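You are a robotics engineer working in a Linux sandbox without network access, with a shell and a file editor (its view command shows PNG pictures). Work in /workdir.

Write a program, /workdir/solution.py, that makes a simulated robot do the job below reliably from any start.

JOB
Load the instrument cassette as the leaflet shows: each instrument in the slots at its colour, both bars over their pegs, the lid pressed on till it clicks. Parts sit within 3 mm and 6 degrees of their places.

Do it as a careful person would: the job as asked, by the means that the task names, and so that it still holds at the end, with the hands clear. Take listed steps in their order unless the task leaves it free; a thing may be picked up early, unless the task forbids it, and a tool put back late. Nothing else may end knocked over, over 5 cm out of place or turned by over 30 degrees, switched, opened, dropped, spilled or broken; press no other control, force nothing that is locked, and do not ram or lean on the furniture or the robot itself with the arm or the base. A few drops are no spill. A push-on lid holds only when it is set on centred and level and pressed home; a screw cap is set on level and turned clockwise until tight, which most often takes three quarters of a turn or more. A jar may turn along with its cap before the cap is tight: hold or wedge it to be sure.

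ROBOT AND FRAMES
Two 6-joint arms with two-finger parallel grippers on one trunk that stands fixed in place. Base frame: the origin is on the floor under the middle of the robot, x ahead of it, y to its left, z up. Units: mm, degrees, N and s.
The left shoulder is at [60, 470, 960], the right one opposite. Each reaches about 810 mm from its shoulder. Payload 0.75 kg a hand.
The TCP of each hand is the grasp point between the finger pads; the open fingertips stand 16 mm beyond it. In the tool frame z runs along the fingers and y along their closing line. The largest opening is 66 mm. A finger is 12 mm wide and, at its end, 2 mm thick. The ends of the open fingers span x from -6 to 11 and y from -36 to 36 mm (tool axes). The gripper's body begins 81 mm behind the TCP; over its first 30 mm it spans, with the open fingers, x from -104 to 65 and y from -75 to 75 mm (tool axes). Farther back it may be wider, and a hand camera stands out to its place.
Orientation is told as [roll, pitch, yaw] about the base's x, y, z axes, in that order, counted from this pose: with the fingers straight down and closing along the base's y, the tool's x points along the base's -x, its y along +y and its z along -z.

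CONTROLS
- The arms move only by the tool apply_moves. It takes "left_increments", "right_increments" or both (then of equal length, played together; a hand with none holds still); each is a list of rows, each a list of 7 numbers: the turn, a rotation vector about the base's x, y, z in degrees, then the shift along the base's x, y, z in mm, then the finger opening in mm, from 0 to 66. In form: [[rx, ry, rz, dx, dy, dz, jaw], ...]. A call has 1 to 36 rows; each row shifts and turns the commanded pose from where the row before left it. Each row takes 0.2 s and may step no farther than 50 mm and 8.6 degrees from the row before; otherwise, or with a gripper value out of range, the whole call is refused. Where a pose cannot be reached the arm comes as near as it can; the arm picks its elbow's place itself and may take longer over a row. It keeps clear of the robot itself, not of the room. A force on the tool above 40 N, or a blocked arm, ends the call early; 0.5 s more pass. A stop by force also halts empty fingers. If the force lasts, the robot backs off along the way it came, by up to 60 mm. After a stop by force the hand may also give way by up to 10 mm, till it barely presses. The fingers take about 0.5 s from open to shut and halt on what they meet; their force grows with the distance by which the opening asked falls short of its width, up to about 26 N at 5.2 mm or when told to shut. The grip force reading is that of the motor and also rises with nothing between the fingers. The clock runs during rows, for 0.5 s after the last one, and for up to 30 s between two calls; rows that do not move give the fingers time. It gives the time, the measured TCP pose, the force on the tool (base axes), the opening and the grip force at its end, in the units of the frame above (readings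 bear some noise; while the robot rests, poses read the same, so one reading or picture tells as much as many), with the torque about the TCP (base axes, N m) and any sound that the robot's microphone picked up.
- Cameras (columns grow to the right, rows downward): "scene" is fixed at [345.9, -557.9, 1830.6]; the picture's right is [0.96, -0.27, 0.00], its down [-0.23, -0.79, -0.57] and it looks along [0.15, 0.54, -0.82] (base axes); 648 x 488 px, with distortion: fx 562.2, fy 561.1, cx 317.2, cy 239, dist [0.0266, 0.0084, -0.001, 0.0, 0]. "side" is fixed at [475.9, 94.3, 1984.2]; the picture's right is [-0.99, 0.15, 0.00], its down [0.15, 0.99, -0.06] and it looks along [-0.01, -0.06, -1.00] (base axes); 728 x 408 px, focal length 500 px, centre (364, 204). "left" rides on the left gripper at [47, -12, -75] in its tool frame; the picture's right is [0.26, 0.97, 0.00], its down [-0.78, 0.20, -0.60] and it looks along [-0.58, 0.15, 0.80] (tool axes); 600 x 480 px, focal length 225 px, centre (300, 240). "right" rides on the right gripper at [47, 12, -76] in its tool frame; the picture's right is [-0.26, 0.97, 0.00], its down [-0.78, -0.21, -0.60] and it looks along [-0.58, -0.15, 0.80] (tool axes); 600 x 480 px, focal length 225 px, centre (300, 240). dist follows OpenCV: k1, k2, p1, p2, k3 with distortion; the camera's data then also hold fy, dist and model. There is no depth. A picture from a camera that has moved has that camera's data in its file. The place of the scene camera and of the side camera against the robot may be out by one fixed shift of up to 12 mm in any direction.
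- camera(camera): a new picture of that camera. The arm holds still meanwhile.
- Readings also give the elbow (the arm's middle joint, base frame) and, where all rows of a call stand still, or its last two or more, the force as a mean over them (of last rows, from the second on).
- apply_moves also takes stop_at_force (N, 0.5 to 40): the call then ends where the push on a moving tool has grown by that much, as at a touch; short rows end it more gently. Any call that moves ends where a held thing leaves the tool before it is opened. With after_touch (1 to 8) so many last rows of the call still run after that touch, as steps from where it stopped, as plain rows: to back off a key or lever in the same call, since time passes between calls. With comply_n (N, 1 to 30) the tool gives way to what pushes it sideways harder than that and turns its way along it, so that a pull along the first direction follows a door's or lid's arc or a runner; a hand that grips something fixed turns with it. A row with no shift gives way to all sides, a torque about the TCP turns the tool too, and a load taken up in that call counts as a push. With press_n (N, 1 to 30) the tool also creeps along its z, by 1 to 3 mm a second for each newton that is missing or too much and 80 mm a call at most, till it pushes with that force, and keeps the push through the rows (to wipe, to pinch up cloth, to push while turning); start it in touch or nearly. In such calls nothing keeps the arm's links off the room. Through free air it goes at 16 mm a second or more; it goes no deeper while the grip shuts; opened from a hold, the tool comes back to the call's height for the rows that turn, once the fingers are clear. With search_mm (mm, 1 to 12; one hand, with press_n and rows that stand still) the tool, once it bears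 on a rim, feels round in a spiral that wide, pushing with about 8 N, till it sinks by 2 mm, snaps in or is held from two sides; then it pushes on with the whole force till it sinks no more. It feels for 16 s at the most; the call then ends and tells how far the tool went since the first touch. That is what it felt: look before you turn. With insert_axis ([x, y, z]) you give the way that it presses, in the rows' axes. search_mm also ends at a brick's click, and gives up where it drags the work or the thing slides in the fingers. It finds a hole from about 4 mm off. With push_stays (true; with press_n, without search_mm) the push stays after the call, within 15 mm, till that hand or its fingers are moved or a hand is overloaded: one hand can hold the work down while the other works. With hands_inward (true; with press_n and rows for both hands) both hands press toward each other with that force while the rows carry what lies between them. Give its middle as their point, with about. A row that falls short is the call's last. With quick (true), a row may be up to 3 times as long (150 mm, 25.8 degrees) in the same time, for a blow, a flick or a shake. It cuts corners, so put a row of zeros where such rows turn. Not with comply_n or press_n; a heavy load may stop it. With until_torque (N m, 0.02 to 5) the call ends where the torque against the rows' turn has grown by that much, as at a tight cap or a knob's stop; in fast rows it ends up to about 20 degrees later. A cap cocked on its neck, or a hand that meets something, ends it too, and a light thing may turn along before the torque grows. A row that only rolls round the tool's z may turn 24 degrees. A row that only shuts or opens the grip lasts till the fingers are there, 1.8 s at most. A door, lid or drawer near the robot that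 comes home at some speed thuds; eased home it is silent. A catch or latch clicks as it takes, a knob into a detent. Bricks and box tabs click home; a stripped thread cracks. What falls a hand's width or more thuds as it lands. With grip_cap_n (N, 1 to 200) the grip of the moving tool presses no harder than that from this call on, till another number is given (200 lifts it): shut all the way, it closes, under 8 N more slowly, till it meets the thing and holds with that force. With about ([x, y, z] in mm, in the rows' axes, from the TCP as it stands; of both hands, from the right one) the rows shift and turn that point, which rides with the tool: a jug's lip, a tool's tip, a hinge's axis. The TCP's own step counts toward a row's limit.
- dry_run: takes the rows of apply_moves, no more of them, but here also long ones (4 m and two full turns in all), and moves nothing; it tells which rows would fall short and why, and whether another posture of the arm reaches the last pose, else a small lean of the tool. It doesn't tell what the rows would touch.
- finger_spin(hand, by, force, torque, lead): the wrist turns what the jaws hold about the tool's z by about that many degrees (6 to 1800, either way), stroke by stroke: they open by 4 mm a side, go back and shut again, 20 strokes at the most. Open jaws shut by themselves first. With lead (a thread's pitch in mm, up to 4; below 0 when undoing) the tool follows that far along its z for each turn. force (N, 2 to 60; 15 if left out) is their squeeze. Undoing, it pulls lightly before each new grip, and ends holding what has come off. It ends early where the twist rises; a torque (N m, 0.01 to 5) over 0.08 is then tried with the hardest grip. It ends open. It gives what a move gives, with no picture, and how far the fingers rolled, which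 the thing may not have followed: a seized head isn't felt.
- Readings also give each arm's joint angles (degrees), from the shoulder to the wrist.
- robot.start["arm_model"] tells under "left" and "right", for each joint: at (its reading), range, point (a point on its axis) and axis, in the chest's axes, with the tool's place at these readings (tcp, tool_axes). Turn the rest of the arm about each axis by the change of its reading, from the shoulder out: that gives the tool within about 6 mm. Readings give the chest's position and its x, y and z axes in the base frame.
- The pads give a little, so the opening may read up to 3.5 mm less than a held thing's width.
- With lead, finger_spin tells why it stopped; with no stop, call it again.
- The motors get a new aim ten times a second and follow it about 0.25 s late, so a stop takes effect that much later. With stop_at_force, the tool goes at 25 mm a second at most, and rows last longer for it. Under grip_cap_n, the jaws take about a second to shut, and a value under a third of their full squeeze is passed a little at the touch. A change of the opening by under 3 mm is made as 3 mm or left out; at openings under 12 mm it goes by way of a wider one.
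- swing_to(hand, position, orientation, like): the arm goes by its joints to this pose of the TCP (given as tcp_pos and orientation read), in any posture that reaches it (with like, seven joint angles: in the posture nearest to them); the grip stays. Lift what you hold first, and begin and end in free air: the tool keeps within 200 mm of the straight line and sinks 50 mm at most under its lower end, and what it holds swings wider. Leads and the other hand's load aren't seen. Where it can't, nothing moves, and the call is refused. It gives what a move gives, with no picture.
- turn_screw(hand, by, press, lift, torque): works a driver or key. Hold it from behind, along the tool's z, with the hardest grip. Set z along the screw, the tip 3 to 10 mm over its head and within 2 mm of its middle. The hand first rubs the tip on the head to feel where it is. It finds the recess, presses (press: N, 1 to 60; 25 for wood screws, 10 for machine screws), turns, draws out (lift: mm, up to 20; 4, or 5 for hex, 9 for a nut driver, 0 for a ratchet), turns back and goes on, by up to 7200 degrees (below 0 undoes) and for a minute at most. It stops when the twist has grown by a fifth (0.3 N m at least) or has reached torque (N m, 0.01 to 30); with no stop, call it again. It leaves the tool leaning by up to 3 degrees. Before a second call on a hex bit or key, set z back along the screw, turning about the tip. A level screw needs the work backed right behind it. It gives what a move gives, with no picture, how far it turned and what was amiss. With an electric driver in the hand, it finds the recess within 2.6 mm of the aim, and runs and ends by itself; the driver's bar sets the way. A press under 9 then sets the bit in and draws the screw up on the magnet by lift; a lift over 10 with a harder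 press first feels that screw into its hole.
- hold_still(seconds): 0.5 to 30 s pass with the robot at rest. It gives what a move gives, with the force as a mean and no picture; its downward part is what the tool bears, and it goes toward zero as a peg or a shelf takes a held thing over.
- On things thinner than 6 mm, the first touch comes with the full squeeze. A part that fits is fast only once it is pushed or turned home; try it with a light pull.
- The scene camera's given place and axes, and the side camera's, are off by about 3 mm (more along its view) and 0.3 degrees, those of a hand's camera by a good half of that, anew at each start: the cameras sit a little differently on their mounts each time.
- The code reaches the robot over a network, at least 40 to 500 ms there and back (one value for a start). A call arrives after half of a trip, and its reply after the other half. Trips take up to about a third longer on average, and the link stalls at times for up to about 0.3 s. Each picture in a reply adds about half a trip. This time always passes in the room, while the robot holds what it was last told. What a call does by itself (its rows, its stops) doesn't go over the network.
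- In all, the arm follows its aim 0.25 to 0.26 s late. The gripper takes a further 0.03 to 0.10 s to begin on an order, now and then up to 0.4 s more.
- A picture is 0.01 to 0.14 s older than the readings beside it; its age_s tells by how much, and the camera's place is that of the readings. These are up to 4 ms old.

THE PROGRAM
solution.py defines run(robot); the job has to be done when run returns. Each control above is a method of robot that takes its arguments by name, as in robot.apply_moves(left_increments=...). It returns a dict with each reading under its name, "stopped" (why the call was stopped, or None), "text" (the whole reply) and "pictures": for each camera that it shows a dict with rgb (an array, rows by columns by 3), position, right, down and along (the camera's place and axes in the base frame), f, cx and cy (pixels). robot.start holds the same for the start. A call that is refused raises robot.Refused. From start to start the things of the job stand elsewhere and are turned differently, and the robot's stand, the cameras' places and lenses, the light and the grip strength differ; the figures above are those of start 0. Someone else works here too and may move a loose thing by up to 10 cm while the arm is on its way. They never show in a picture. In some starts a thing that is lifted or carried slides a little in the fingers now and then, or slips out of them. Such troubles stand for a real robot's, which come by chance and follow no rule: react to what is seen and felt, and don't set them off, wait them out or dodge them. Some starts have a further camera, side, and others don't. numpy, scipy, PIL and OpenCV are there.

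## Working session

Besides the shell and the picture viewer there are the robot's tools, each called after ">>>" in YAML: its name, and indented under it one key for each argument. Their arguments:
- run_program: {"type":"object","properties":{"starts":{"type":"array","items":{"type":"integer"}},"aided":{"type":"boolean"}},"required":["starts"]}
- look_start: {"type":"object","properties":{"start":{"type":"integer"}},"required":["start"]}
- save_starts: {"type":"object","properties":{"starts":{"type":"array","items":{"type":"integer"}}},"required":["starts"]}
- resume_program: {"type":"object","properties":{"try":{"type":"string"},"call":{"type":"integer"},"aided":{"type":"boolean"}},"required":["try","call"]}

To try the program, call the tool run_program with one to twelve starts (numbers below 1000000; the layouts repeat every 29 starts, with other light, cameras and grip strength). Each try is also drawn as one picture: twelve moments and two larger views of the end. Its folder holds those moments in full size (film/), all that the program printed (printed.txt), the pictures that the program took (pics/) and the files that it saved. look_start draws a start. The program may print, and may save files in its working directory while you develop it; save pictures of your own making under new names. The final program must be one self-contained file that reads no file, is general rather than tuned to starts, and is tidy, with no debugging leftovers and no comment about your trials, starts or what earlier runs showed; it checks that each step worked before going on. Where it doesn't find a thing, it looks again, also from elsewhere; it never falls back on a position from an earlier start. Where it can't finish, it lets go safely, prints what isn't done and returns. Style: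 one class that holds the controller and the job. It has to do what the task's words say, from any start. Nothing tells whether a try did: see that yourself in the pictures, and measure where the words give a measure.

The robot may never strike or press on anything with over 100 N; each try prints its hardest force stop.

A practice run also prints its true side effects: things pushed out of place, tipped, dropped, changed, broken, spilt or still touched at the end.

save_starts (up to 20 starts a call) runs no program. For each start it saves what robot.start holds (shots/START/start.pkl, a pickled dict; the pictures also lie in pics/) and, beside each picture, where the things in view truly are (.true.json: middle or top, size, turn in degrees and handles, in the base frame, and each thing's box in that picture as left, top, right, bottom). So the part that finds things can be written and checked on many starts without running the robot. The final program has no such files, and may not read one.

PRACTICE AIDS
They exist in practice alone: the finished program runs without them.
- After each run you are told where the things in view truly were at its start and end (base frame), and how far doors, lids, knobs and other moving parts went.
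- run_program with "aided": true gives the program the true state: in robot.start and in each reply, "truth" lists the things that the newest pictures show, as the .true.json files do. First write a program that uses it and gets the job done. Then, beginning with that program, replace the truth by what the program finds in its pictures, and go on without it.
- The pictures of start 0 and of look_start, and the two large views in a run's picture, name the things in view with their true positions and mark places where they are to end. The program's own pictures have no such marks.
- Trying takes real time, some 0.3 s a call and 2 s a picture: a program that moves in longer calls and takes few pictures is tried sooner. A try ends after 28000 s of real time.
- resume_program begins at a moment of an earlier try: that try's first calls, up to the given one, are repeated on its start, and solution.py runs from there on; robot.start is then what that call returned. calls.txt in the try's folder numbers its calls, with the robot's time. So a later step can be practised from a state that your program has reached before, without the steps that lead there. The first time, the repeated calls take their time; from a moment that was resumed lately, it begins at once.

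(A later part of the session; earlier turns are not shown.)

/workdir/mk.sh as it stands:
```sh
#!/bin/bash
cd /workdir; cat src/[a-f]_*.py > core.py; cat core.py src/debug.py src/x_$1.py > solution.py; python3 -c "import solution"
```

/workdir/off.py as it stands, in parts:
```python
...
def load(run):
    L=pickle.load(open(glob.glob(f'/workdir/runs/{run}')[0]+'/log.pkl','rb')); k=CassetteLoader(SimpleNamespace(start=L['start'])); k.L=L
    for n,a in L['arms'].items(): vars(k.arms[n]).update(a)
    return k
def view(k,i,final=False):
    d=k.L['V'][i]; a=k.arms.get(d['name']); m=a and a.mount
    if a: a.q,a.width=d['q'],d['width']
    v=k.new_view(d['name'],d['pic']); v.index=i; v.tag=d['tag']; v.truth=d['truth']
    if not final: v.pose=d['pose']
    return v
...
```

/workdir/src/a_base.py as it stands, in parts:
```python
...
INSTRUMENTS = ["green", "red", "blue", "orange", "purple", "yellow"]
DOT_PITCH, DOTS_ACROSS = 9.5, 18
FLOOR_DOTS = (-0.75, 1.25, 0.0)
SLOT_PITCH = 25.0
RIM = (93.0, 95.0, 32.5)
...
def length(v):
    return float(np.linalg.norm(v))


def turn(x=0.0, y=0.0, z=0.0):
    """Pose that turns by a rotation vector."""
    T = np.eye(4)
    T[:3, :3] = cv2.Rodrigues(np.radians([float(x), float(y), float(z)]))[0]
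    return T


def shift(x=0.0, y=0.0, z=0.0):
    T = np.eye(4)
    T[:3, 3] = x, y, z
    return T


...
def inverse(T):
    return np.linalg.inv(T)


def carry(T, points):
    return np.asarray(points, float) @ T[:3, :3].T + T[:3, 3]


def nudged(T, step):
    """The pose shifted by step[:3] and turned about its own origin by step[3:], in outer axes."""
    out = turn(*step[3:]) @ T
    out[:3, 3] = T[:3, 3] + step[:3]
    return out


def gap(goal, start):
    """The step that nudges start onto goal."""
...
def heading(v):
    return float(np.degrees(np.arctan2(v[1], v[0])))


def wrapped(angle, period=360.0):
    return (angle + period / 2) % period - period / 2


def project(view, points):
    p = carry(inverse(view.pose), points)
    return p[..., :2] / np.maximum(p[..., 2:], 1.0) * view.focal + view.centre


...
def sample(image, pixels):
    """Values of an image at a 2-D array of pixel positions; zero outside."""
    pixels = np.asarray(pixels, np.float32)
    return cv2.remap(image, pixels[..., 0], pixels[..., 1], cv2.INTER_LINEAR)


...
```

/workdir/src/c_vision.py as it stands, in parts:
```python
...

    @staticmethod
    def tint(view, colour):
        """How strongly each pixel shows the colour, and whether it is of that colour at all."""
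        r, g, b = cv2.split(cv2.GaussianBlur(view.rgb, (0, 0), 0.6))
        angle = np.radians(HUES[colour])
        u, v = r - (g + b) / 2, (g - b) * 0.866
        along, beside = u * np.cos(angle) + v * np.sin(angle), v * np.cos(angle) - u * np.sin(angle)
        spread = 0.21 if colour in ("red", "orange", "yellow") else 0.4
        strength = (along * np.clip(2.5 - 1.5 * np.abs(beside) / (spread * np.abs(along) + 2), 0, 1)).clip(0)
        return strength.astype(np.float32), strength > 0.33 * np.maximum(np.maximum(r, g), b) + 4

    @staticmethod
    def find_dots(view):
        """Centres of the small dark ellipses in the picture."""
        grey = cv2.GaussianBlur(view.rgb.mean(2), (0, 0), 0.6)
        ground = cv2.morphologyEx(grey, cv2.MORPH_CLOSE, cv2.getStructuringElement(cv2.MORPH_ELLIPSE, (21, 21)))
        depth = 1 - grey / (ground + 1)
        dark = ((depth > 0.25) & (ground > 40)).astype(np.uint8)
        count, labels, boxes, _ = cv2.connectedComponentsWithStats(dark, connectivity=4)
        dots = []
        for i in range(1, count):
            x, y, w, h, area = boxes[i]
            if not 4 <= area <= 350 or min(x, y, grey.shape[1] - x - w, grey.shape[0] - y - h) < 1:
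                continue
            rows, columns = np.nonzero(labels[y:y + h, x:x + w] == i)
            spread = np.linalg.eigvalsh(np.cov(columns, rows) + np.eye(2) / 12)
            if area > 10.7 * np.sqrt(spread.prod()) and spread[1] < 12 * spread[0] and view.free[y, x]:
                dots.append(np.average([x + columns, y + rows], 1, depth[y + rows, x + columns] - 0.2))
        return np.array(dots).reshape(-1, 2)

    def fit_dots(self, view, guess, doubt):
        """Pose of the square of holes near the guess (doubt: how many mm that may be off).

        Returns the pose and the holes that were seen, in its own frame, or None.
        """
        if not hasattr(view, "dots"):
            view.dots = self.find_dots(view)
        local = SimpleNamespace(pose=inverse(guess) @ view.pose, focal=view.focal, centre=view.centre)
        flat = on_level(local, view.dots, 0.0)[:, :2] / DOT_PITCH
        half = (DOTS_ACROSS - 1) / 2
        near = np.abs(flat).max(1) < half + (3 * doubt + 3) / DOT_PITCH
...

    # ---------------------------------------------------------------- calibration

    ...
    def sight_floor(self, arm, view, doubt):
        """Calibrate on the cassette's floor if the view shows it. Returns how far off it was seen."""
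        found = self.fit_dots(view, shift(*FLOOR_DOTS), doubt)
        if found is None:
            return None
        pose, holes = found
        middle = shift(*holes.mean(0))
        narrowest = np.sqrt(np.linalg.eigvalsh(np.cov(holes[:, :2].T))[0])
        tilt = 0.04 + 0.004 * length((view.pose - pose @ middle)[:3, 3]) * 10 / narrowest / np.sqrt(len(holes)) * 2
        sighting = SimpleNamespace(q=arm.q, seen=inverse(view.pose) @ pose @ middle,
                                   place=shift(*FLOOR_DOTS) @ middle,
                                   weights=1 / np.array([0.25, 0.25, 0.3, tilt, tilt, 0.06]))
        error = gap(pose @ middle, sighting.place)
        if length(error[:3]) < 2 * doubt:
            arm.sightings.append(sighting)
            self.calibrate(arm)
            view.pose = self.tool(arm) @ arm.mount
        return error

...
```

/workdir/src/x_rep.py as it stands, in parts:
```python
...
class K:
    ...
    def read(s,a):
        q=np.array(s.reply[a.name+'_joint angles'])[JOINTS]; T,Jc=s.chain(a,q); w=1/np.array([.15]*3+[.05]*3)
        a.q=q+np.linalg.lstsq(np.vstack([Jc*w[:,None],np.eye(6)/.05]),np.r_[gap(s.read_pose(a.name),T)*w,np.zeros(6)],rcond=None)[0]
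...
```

View /workdir/v/a.png

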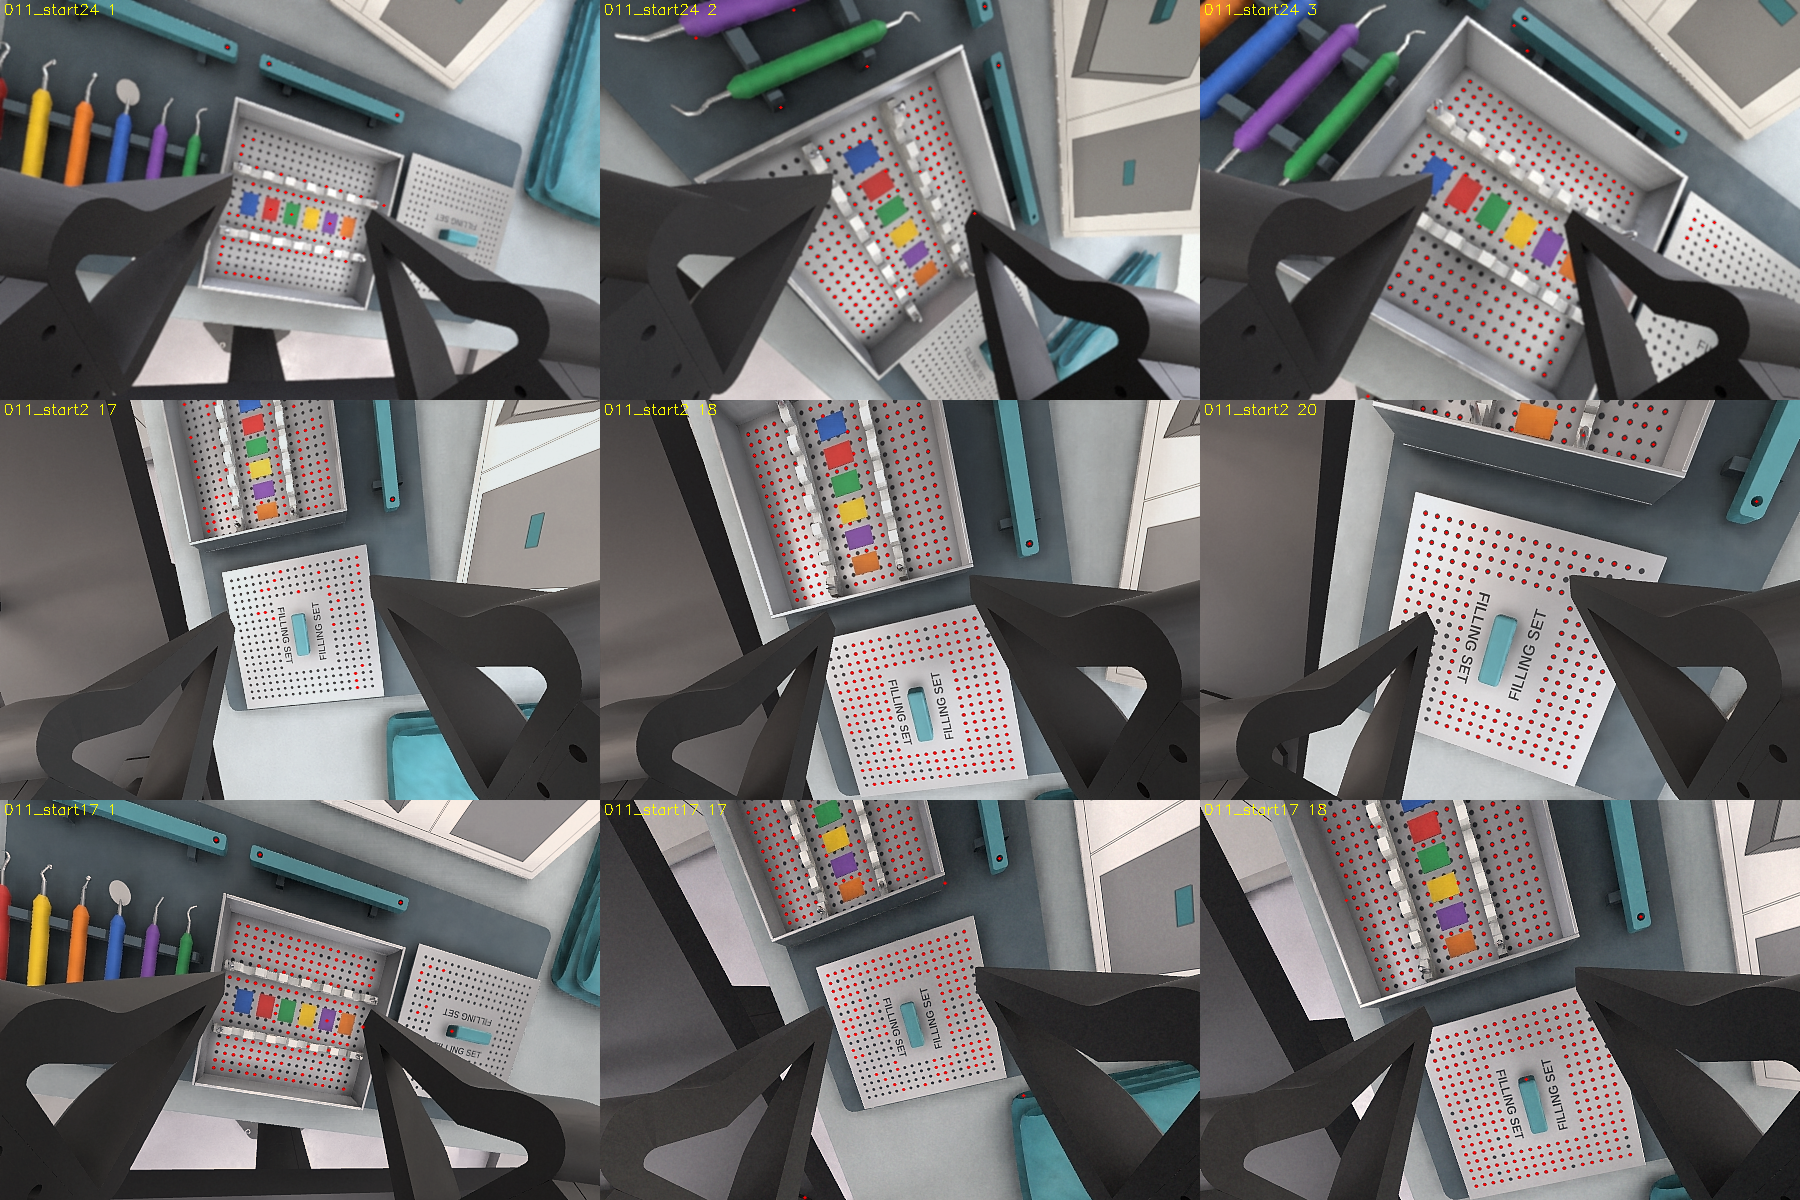

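```bash
cd /workdir && python3 - <<'EOF'
s=open('src/c_vision.py').read()
a=s.index('    @staticmethod\n    def find_dots'); b=s.index('    # ---------------------------------------------------------------- calibration')
new='''    @staticmethod
    def find_holes(view, plane, extent):
        """Centres (x, y in the plane) of the dark holes seen on a plane, within the extent."""
        steps = np.arange(-extent, extent, 0.5)
        pixels = project(view, carry(plane, np.stack(np.meshgrid(steps, steps, [0.0]), -1)[:, :, 0]))
        grey = np.log(sample(view.rgb.mean(2), pixels) + 10)
        core = cv2.GaussianBlur(grey, (0, 0), 2.2)
        response = cv2.GaussianBlur(grey, (0, 0), 3.6) - core
        peaks = (response == cv2.dilate(response, np.ones((9, 9), np.uint8))) & (response > 0.012)
        free = cv2.erode(sample(view.free, pixels), np.ones((15, 15), np.uint8), borderValue=0)
        rows, columns = np.nonzero(peaks & (free > 0.99))
        if not len(rows):
            return np.zeros((0, 2))
        circle = 9 * np.exp(2j * np.pi * np.arange(16) / 16)
        ring = sample(core, np.stack([columns[:, None] + circle.real, rows[:, None] + circle.imag], -1))
        ring -= core[rows, columns, None]
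        whole = ring.min(1) > 0.6 * ring.mean(1)
        fine = []
        for dr, dc in ((0, 1), (1, 0)):
            before, at, after = (response[rows + k * dr, columns + k * dc] for k in (-1, 0, 1))
            fine.append((after - before) / (2 * (2 * at - before - after) + 1e-9))
        return (np.column_stack([columns + fine[0], rows + fine[1]]) / 2 - extent)[whole]

    @staticmethod
    def number_holes(points):
        """Which points form a square lattice of about unit pitch, and the map onto its cells."""
        distances, neighbours = cKDTree(points).query(points, 5)
        links = (points[neighbours[:, 1:]] - points[:, None]) @ (1, 1j)
        regular = np.abs(distances[:, 1:] - 1) < 0.2
        seeds = sorted(np.nonzero(regular.sum(1) >= 3)[0], key=lambda i: length(points[i]) - 2 * regular[i].sum())
        best = np.zeros(len(points), bool), None
        for seed in seeds[:48:8]:
            angle = np.degrees(np.angle(np.sum(links[seed][regular[seed]] ** 4)) / 4)
            mapping = (turn(z=-angle) @ shift(*-points[seed]))[np.ix_([0, 1, 3], [0, 1, 3])]
            for radius in (1.6, 2.5, 4, 6, 9, 13, 26, 26):
                cells = cv2.perspectiveTransform(points[None], mapping)[0]
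                used = np.linalg.norm(cells - np.round(cells), axis=1) < (0.25 if radius < 10 else 0.12)
                used &= np.linalg.norm(cells, axis=1) < radius
                spread = np.ptp(np.round(cells[used]), axis=0).min() if used.any() else 0
                if used.sum() >= 16 and spread >= 3:
                    found = cv2.findHomography(points[used], np.round(cells[used]))[0]
                    mapping = mapping if found is None else found
                elif used.sum() >= 4 and spread >= 1:
                    known = np.column_stack([points[used], np.ones(used.sum())])
                    mapping[:2] = np.linalg.lstsq(known, np.round(cells[used]), rcond=None)[0].T
            if used.sum() > best[0].sum():
                best = used, mapping
        return best

    def fit_holes(self, view, guess, doubt, pattern, walled=False):
        """Pose of a perforated plate near the guess (doubt: by how many mm that may be off).

        Returns the pose and the holes seen (in its own frame), or None if there is no clear match.
        """
        points = self.find_holes(view, guess, 86 + 3 * doubt)
        if len(points) < 25:
            return None
        used, mapping = self.number_holes(points / HOLE_PITCH)
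        if used.sum() < 25:
            return None
        cells = np.round(cv2.perspectiveTransform(points[None, used] / HOLE_PITCH, mapping)[0])
        pixels = project(view, carry(guess, np.pad(points[used], ((0, 0), (0, 1)))))

        def adjusted(pose, holes, seen, **options):
            fit = least_squares(lambda step: (project(view, carry(nudged(pose, step), holes)) - seen).ravel(),
                                np.zeros(6), **options)
            return nudged(pose, fit.x), np.linalg.norm(fit.fun.reshape(-1, 2), axis=1)

        # The lattice repeats: try the pattern at each step near the guess against what is and isn't seen.
        origin = np.round(mapping[:2, 2] / mapping[2, 2] - pattern[0, :2] / HOLE_PITCH)
        holes = np.pad((cells - origin) * HOLE_PITCH, ((0, 0), (0, 1)))
        lattice = adjusted(guess @ turn(z=-heading(mapping[:, 0])), holes, pixels, method="lm")[0]
        trials, tree = [], cKDTree(holes)
        for step in np.mgrid[-4:5, -4:5].reshape(2, -1).T * HOLE_PITCH:
            nearest = np.round(pattern[0] / HOLE_PITCH) * HOLE_PITCH - pattern[0]
            offset = np.append(step, 0) + nearest
            pose = lattice @ shift(*offset)
            distances, match = tree.query(pattern + offset)
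            visible = sample(view.free, project(view, carry(pose, pattern))[None])[0] > 0.5
            if walled:
                eye = (inverse(pose) @ view.pose)[:3, 3]
                visible &= np.all(np.abs(pattern + (eye - pattern) * RIM[2] / eye[2])[:, :2] < np.array(RIM[:2]) - 4, 1)
            seen = distances < 1
            away = length((project(view, pose[:3, 3]) - project(view, guess[:3, 3])) / view.focal)
            away *= length((view.pose - guess)[:3, 3])
            score = 1.5 * np.sum(seen & visible) - 0.5 * np.sum(visible) - 2 * (away / doubt) ** 2
            trials.append((score, pose, seen, match))
        trials.sort(key=lambda trial: -trial[0])
        score, pose, seen, match = trials[0]
        if score < trials[1][0] + 4 or seen.sum() < 25:
            return None
        pose, errors = adjusted(pose, pattern[seen], pixels[match[seen]], loss="cauchy", f_scale=0.2)
        good = errors < 0.7
        return (pose, pattern[seen][good]) if good.sum() >= max(25, 0.7 * seen.sum()) else None

'''
s=s[:a]+new+s[b:]
s=s.replace('found = self.fit_dots(view, shift(*FLOOR_DOTS), doubt)','found = self.fit_holes(view, np.eye(4), doubt, FLOOR_HOLES, walled=True)').replace('place=shift(*FLOOR_DOTS) @ middle,','place=middle,')
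open('src/c_vision.py','w').write(s)
s=open('src/a_base.py').read()
s=s.replace('''DOT_PITCH, DOTS_ACROSS = 9.5, 18
FLOOR_DOTS = (-0.75, 1.25, 0.0)
''','''HOLE_PITCH = 9.5
SQUARE = np.array([(i - 8.5, j - 8.5, 0) for i in range(18) for j in range(18)]) * HOLE_PITCH
FLOOR_HOLES = SQUARE + (-0.75, 1.25, 0)
''')
open('src/a_base.py','w').write(s)
EOF
python3 - <<'EOF'
s=open('/workdir/src/c_vision.py').read()
old=s[s.index("        origin = np.round(mapping"):s.index("            pose = lattice @ shift(*offset)")]
new='''        holes = np.pad((cells - mapping[:2, 2] / mapping[2, 2]) * HOLE_PITCH, ((0, 0), (0, 1)))
        lattice = adjusted(guess @ turn(z=-heading(mapping[:, 0])), holes, pixels, method="lm")[0]
        trials, tree = [], cKDTree(holes)
        for step in np.mgrid[-4:5, -4:5, 0:1].reshape(3, -1).T * HOLE_PITCH:
            offset = step + wrapped(holes[0] - pattern[0], HOLE_PITCH)
'''
open('/workdir/src/c_vision.py','w').write(s.replace(old,new))
EOF
./mk.sh data; cat > t5.py <<'EOF'
from off import *
import time
for r in sys.argv[1:]:
    k=load(r); print(r); T0={t['name']:t for t in k.L['V'][0]['truth']}['instrument cassette']
    for n in k.arms:
        a=k.arms[n]; a.sightings=[]; a.offsets=np.zeros(6); a.mount=a.given_mount; a.base=inverse(shift(*T0['centre'][:2],913.5)@turn(z=T0['yaw']+90))
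    for i,d in enumerate(k.L['V']):
        T={t['name']:t for t in d['truth']}.get('instrument cassette',T0)
        if T['centre']!=T0['centre'] and abs(T['centre'][1]-T0['centre'][1])>1 and d['name']=='left': continue
        a=k.arms[d['name']]
        if d['name']=='right' and not a.sightings: a.base=inverse(shift(*T['centre'][:2],913.5)@turn(z=T['yaw']+90))
        v=view(k,i,True); dbt=15 if len(a.sightings)<3 else 3; t=time.time(); f=k.fit_holes(v,np.eye(4),dbt,FLOOR_HOLES,True); t=time.time()-t; e=k.sight_floor(a,v,dbt)
        print(i,d['name'][0],f and len(f[1]),e,gap(a.mount,a.given_mount)[:3],a.offsets[1:],round(t,2))
EOF
python3 t5.py 011_start24 011_start2 011_start17
```

```text
011_start24
0 l 170 [ 9.01  0.87  0.21 -0.02 -1.59  2.35] [ 0.02 -0.01 -0.02] [ 0.04  0.07  1.51  0.48 -0.77] 0.06
1 l None None [ 0.02 -0.01 -0.02] [ 0.04  0.07  1.51  0.48 -0.77] 0.05
2 l 154 [ 2.66 -3.51  1.59 -0.29 -0.31 -0.31] [ 0.94 -2.94 -0.46] [-0.06  0.23  2.15 -0.07 -2.25] 0.05
3 l 170 [ 1.    1.04  0.53 -0.    0.03 -0.11] [ 2.11 -1.93 -4.33] [ 0.25 -0.39  2.04  0.16 -2.3 ] 0.04
4 l 187 [ 0.27  0.11  0.2   0.14 -0.07  0.12] [ 1.52 -2.03 -4.08] [ 0.28 -0.44  2.11  0.33 -2.17] 0.04
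5 l 175 [-0.1   0.01 -0.08  0.01 -0.02 -0.01] [ 1.69 -2.13 -3.98] [ 0.22 -0.33  2.11  0.26 -2.17] 0.04
6 l 46 [ 0.89 -0.23  1.16  0.09  0.01 -0.04] [ 1.89 -2.11 -3.87] [-0.15  0.07  2.03  0.16 -2.26] 0.04
7 l 44 [-0.35  0.24 -0.23  0.09 -0.02  0.03] [ 2.01 -2.08 -4.27] [-0.08 -0.08  2.03  0.27 -2.26] 0.04
8 l 33 [ 0.14  0.39  0.27  0.14 -0.02  0.06] [ 2.31 -1.95 -4.36] [-0.08 -0.1   1.96  0.28 -2.25] 0.04
16 r 238 [-7.32 -5.71 -3.34 -0.62  0.8   1.98] [ 0. -0.  0.] [-0.11 -0.12 -0.05 -1.04  0.37] 0.05
17 r 216 [ 1.69 -0.16  0.12 -0.01  0.08 -0.01] [-0.09 -0.13 -0.03] [ 0.23 -0.38 -0.47 -1.66  1.42] 0.05
18 r 144 [ 0.23  0.15  0.12  0.02 -0.11 -0.04] [ 0.54 -0.32  0.07] [ 0.28 -0.21 -0.31 -1.85  1.15] 0.05
19 r 82 [-0.44 -0.11  0.41  0.11  0.   -0.06] [-0.13 -0.09 -0.04] [ 0.04 -0.17 -0.45 -1.76  1.49] 0.04
20 r None None [-0.13 -0.09 -0.04] [ 0.04 -0.17 -0.45 -1.76  1.49] 0.01
011_start2
0 l 230 [-4.9  -1.66 -2.49 -1.16  1.63  2.14] [-0.02  0.01 -0.01] [ 0.04  0.03 -1.69 -0.52 -1.38] 0.07
1 l 233 [ 0.09 -0.44 -0.08 -0.06  0.1  -0.  ] [-0.04  0.09 -0.01] [-0.1   0.12 -1.68 -0.71 -1.87] 0.05
2 l 173 [ 0.25  1.64  0.05 -0.05 -0.01  0.02] [-1.78 -1.19 -0.6 ] [-0.13  0.22 -1.67 -0.69 -1.74] 0.05
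3 l 177 [-0.03  0.21 -0.27  0.07 -0.03  0.09] [-1.29 -1.07 -0.06] [-0.25  0.41 -1.78 -0.79 -1.63] 0.04
4 l 189 [ 0.61 -0.36  0.22  0.03 -0.01  0.07] [-2.22 -0.67  0.75] [ 0.09  0.02 -1.77 -0.68 -1.59] 0.05
5 l 178 [ 0.18  0.24 -0.13 -0.01 -0.    0.02] [-2.04 -0.66  0.92] [-0.08  0.24 -1.78 -0.77 -1.57] 0.05
6 l 47 [ 0.47 -0.35  0.91 -0.03  0.03 -0.03] [-1.64 -0.74  0.6 ] [-0.34  0.49 -1.83 -0.84 -1.62] 0.04
7 l 48 [ 0.06  0.29  0.01 -0.02  0.02  0.04] [-1.58 -0.79  0.58] [-0.34  0.48 -1.84 -0.78 -1.62] 0.04
8 l 42 [-0.28  0.15  0.07 -0.01 -0.    0.  ] [-1.53 -0.75  0.62] [-0.31  0.39 -1.85 -0.73 -1.63] 0.04
9 l 137 [ 0.32 -0.14 -0.09  0.05 -0.04 -0.02] [-1.58 -0.65  0.42] [-0.36  0.54 -1.82 -0.83 -1.55] 0.07
10 l 229 [ 0.11 -0.11  0.12  0.01 -0.02 -0.03] [-1.64 -0.76  0.52] [-0.31  0.43 -1.84 -0.75 -1.58] 0.05
11 l 227 [-0.67  0.09  0.03  0.1  -0.02  0.07] [-2.07 -1.04  0.26] [-0.3   0.4  -1.8  -0.72 -1.64] 0.05
12 l 56 [ 0.88 -0.74  0.36 -0.07 -0.    0.08] [-1.88 -0.88  0.51] [-0.18  0.2  -1.84 -0.64 -1.75] 0.04
13 l None None [-1.88 -0.88  0.51] [-0.18  0.2  -1.84 -0.64 -1.75] 0.02
14 l 54 [ 0.01  0.27  0.19  0.05 -0.02 -0.01] [-1.9  -0.87  0.61] [-0.16  0.23 -1.83 -0.68 -1.71] 0.04
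15 l 25 [ 0.16 -0.08 -0.02 -0.11 -0.19  0.18] [-1.79 -1.09 -0.07] [-0.17  0.17 -1.85 -0.56 -1.71] 0.04
16 l 131 [-0.24  0.07  0.01 -0.   -0.01 -0.04] [-1.71 -1.19 -0.12] [-0.18  0.21 -1.84 -0.6  -1.71] 0.05
17 r 183 [  6.76  -5.51 -15.02  -2.17  -0.58  -1.4 ] [-0.02 -0.   -0.02] [-0.12 -0.09  2.22 -0.38 -0.24] 0.05
18 r 214 [-2.92 -0.11  0.31  0.18 -0.    0.1 ] [ 0.2  -0.15  0.03] [-0.23 -0.27  2.54  0.67 -1.75] 0.05
19 r 119 [ 3.43  3.86  3.11  0.47 -0.25  0.05] [ 0.92  2.52 -2.44] [ 0.15 -0.4   2.57  0.43 -1.94] 0.05
20 r None None [ 0.92  2.52 -2.44] [ 0.15 -0.4   2.57  0.43 -1.94] 0.03
21 r None None [ 0.92  2.52 -2.44] [ 0.15 -0.4   2.57  0.43 -1.94] 0.02
011_start17
0 l 218 [-5.33  7.97 -4.23  1.51  1.59 -2.53] [-0.02  0.01  0.01] [-0.23 -0.24 -0.67 -1.16  1.46] 0.05
1 l 235 [ 0.4   2.83  0.05  0.07 -0.33 -0.03] [ 0.03 -0.28 -0.02] [-0.37  0.58 -0.93 -1.25  2.78] 0.05
2 l 175 [-0.85 -0.6   0.03  0.21  0.14  0.04] [1.01 1.17 0.57] [-0.1   0.03 -1.13 -1.11  2.96] 0.05
3 l 180 [ 0.18 -0.9   0.28 -0.01 -0.03  0.01] [-0.41  0.79  1.6 ] [-0.16  0.36 -0.98 -1.29  3.02] 0.04
4 l 193 [-0.79 -0.47 -0.09 -0.16 -0.1  -0.03] [-0.04  0.16  0.81] [-0.06  0.28 -1.11 -1.3   3.01] 0.04
5 l 182 [-0.31 -0.1  -0.2   0.01  0.02 -0.04] [0.18 0.34 0.14] [-0.03  0.16 -1.05 -1.23  2.93] 0.04
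6 l 50 [-1.23  1.36 -1.71  0.18  0.04  0.05] [-0.35  0.57 -0.32] [ 0.26 -0.   -0.87 -1.14  3.18] 0.04
7 l 69 [-0.76 -0.25 -0.19 -0.03  0.05 -0.02] [-0.32  0.7  -0.27] [ 0.42 -0.24 -0.88 -1.1   3.19] 0.04
8 l 45 [-0.13  0.04 -0.09 -0.01 -0.05 -0.01] [-0.26  0.63 -0.23] [ 0.44 -0.29 -0.9  -1.06  3.18] 0.04
9 l 136 [ 0.14 -0.27  0.16 -0.08  0.03 -0.01] [-0.55  0.59 -0.31] [ 0.43 -0.23 -0.91 -1.07  3.2 ] 0.04
10 l 232 [ 0.07  0.33 -0.03 -0.04  0.06 -0.01] [-0.35  0.85 -0.06] [ 0.43 -0.25 -0.92 -1.11  3.19] 0.04
11 l 230 [ 0.1  -0.54 -0.12 -0.37  0.15 -0.21] [0.57 0.95 0.59] [ 0.36 -0.17 -1.07 -1.26  3.26] 0.04
12 l None None [0.57 0.95 0.59] [ 0.36 -0.17 -1.07 -1.26  3.26] 0.01
13 l None None [0.57 0.95 0.59] [ 0.36 -0.17 -1.07 -1.26  3.26] 0.01
14 l 48 [-0.23 -0.34 -0.22 -0.11 -0.01  0.02] [0.3  0.8  0.64] [ 0.4  -0.23 -1.03 -1.21  3.18] 0.04
15 l None None [0.3  0.8  0.64] [ 0.4  -0.23 -1.03 -1.21  3.18] 0.01
17 r 137 [-0.66  3.82 21.44  3.82  0.5  -0.17] [ 0.05 -0.02  0.02] [ 0.26  0.22 -3.22  1.6  -0.63] 0.06
18 r 186 [ 0.74  9.01 -0.41 -0.1   0.   -0.02] [ 3.96  3.68 -0.67] [-4.29 10.43 -2.75 -3.98 -2.25] 0.05
19 r None None [ 3.96  3.68 -0.67] [-4.29 10.43 -2.75 -3.98 -2.25] 0.02
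20 r None None [ 3.96  3.68 -0.67] [-4.29 10.43 -2.75 -3.98 -2.25] 0.02
```

```bash
cd /workdir && sed -i 's/np.array(RIM\[:2\]) - 4, 1)/np.array(RIM[:2]) - 6.5, 1)/' src/c_vision.py && ./mk.sh data && sed 's/^        score, pose, seen, match = trials\[0\]/        print("     ",[(round(t[0]),int(t[2].sum()),t[1][:2,3].round().tolist()) for t in trials[:3]])\n&/' core.py > v/core_dbg.py && cp v/core_dbg.py core.py && python3 t5.py 011_start24 011_start2 011_start17 | grep -B2 -E "^(0|1|2) l|^(1[6-9]|20) r" | uniq | cut -c1-150; ./mk.sh data
```

```text
      [(96, 173, [9.0, 1.0]), (89, 169, [9.0, 11.0]), (81, 163, [10.0, -8.0])]
0 l 170 [ 9.01  0.87  0.21 -0.02 -1.59  2.35] [ 0.02 -0.01 -0.02] [ 0.04  0.07  1.51  0.48 -0.77] 0.06
      [(138, 199, [-0.0, 5.0]), (138, 200, [-0.0, -4.0]), (127, 190, [-0.0, 15.0])]
1 l None None [ 0.02 -0.01 -0.02] [ 0.04  0.07  1.51  0.48 -0.77] 0.05
      [(90, 155, [3.0, -4.0]), (83, 151, [3.0, 6.0]), (74, 145, [3.0, -13.0])]
2 l 154 [ 2.66 -3.51  1.59 -0.29 -0.31 -0.31] [ 0.94 -2.94 -0.46] [-0.06  0.23  2.15 -0.07 -2.25] 0.05
--
      [(195, 239, [-7.0, -6.0]), (170, 224, [-7.0, -15.0]), (169, 221, [2.0, -5.0])]
16 r 238 [-7.32 -5.71 -3.34 -0.62  0.8   1.98] [ 0. -0.  0.] [-0.11 -0.12 -0.05 -1.04  0.37] 0.05
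      [(178, 223, [2.0, -0.0]), (159, 212, [2.0, 9.0]), (156, 208, [2.0, -10.0])]
17 r 216 [ 1.69 -0.16  0.12 -0.01  0.08 -0.01] [-0.09 -0.13 -0.03] [ 0.23 -0.38 -0.47 -1.66  1.42] 0.05
      [(117, 153, [0.0, 1.0]), (107, 152, [-9.0, 1.0]), (102, 147, [0.0, -9.0])]
18 r 144 [ 0.23  0.15  0.12  0.02 -0.11 -0.04] [ 0.54 -0.32  0.07] [ 0.28 -0.21 -0.31 -1.85  1.15] 0.06
      [(57, 88, [-0.0, -0.0]), (7, 88, [-0.0, -10.0]), (6, 84, [9.0, -0.0])]
19 r 82 [-0.44 -0.11  0.41  0.11  0.   -0.06] [-0.13 -0.09 -0.04] [ 0.04 -0.17 -0.45 -1.76  1.49] 0.04
20 r None None [-0.13 -0.09 -0.04] [ 0.04 -0.17 -0.45 -1.76  1.49] 0.01
--
      [(184, 231, [-5.0, -2.0]), (161, 216, [-5.0, 8.0]), (161, 216, [-5.0, -11.0])]
0 l 230 [-4.9  -1.66 -2.49 -1.16  1.63  2.14] [-0.02  0.01 -0.01] [ 0.04  0.03 -1.69 -0.52 -1.38] 0.06
      [(191, 235, [0.0, -0.0]), (174, 223, [0.0, 9.0]), (173, 222, [0.0, -10.0])]
1 l 233 [ 0.09 -0.44 -0.08 -0.06  0.1  -0.  ] [-0.04  0.09 -0.01] [-0.1   0.12 -1.68 -0.71 -1.87] 0.06
      [(125, 176, [0.0, 2.0]), (108, 164, [0.0, -8.0]), (107, 163, [-9.0, 2.0])]
2 l 173 [ 0.25  1.64  0.05 -0.05 -0.01  0.02] [-1.78 -1.19 -0.6 ] [-0.13  0.22 -1.67 -0.69 -1.74] 0.05
--
      [(142, 186, [7.0, -6.0]), (133, 186, [7.0, 4.0]), (127, 186, [7.0, -15.0])]
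17 r 183 [  6.76  -5.51 -15.02  -2.17  -0.58  -1.4 ] [-0.02 -0.   -0.02] [-0.12 -0.09  2.22 -0.38 -0.24] 0.05
      [(174, 219, [-3.0, -0.0]), (160, 213, [-3.0, -10.0]), (156, 204, [-3.0, 9.0])]
18 r 214 [-2.92 -0.11  0.31  0.18 -0.    0.1 ] [ 0.2  -0.15  0.03] [-0.23 -0.27  2.54  0.67 -1.75] 0.06
      [(71, 120, [3.0, 4.0]), (54, 109, [-6.0, 4.0]), (52, 107, [3.0, -6.0])]
19 r 119 [ 3.43  3.86  3.11  0.47 -0.25  0.05] [ 0.92  2.52 -2.44] [ 0.15 -0.4   2.57  0.43 -1.94] 0.05
      [(8, 25, [1.0, 0.0]), (-40, 21, [-8.0, 0.0]), (-75, 25, [1.0, -9.0])]
20 r None None [ 0.92  2.52 -2.44] [ 0.15 -0.4   2.57  0.43 -1.94] 0.04
--
      [(180, 229, [-5.0, 8.0]), (158, 214, [-6.0, -2.0]), (155, 214, [-5.0, 17.0])]
0 l 218 [-5.33  7.97 -4.23  1.51  1.59 -2.53] [-0.02  0.01  0.01] [-0.23 -0.24 -0.67 -1.16  1.46] 0.05
      [(195, 237, [0.0, 3.0]), (179, 226, [0.0, -7.0]), (176, 223, [0.0, 12.0])]
1 l 235 [ 0.4   2.83  0.05  0.07 -0.33 -0.03] [ 0.03 -0.28 -0.02] [-0.37  0.58 -0.93 -1.25  2.78] 0.05
      [(129, 179, [-1.0, -1.0]), (113, 168, [-1.0, -10.0]), (112, 167, [-10.0, -1.0])]
2 l 175 [-0.85 -0.6   0.03  0.21  0.14  0.04] [1.01 1.17 0.57] [-0.1   0.03 -1.13 -1.11  2.96] 0.05
--
      [(109, 147, [-1.0, 4.0]), (106, 147, [-1.0, -6.0]), (99, 147, [-1.0, -15.0])]
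17 r None None [0. 0. 0.] [0. 0. 0. 0. 0.] 0.05
      [(165, 205, [1.0, 9.0]), (160, 204, [1.0, -1.0]), (149, 200, [1.0, -10.0])]
18 r 191 [ 1.05  9.08 18.15  3.74  0.95 -0.77] [ 0.03 -0.01  0.01] [ 0.25  0.24 -3.1   1.55 -0.78] 0.05
19 r None None [ 0.03 -0.01  0.01] [ 0.25  0.24 -3.1   1.55 -0.78] 0.02
20 r None None [ 0.03 -0.01  0.01] [ 0.25  0.24 -3.1   1.55 -0.78] 0.02
```

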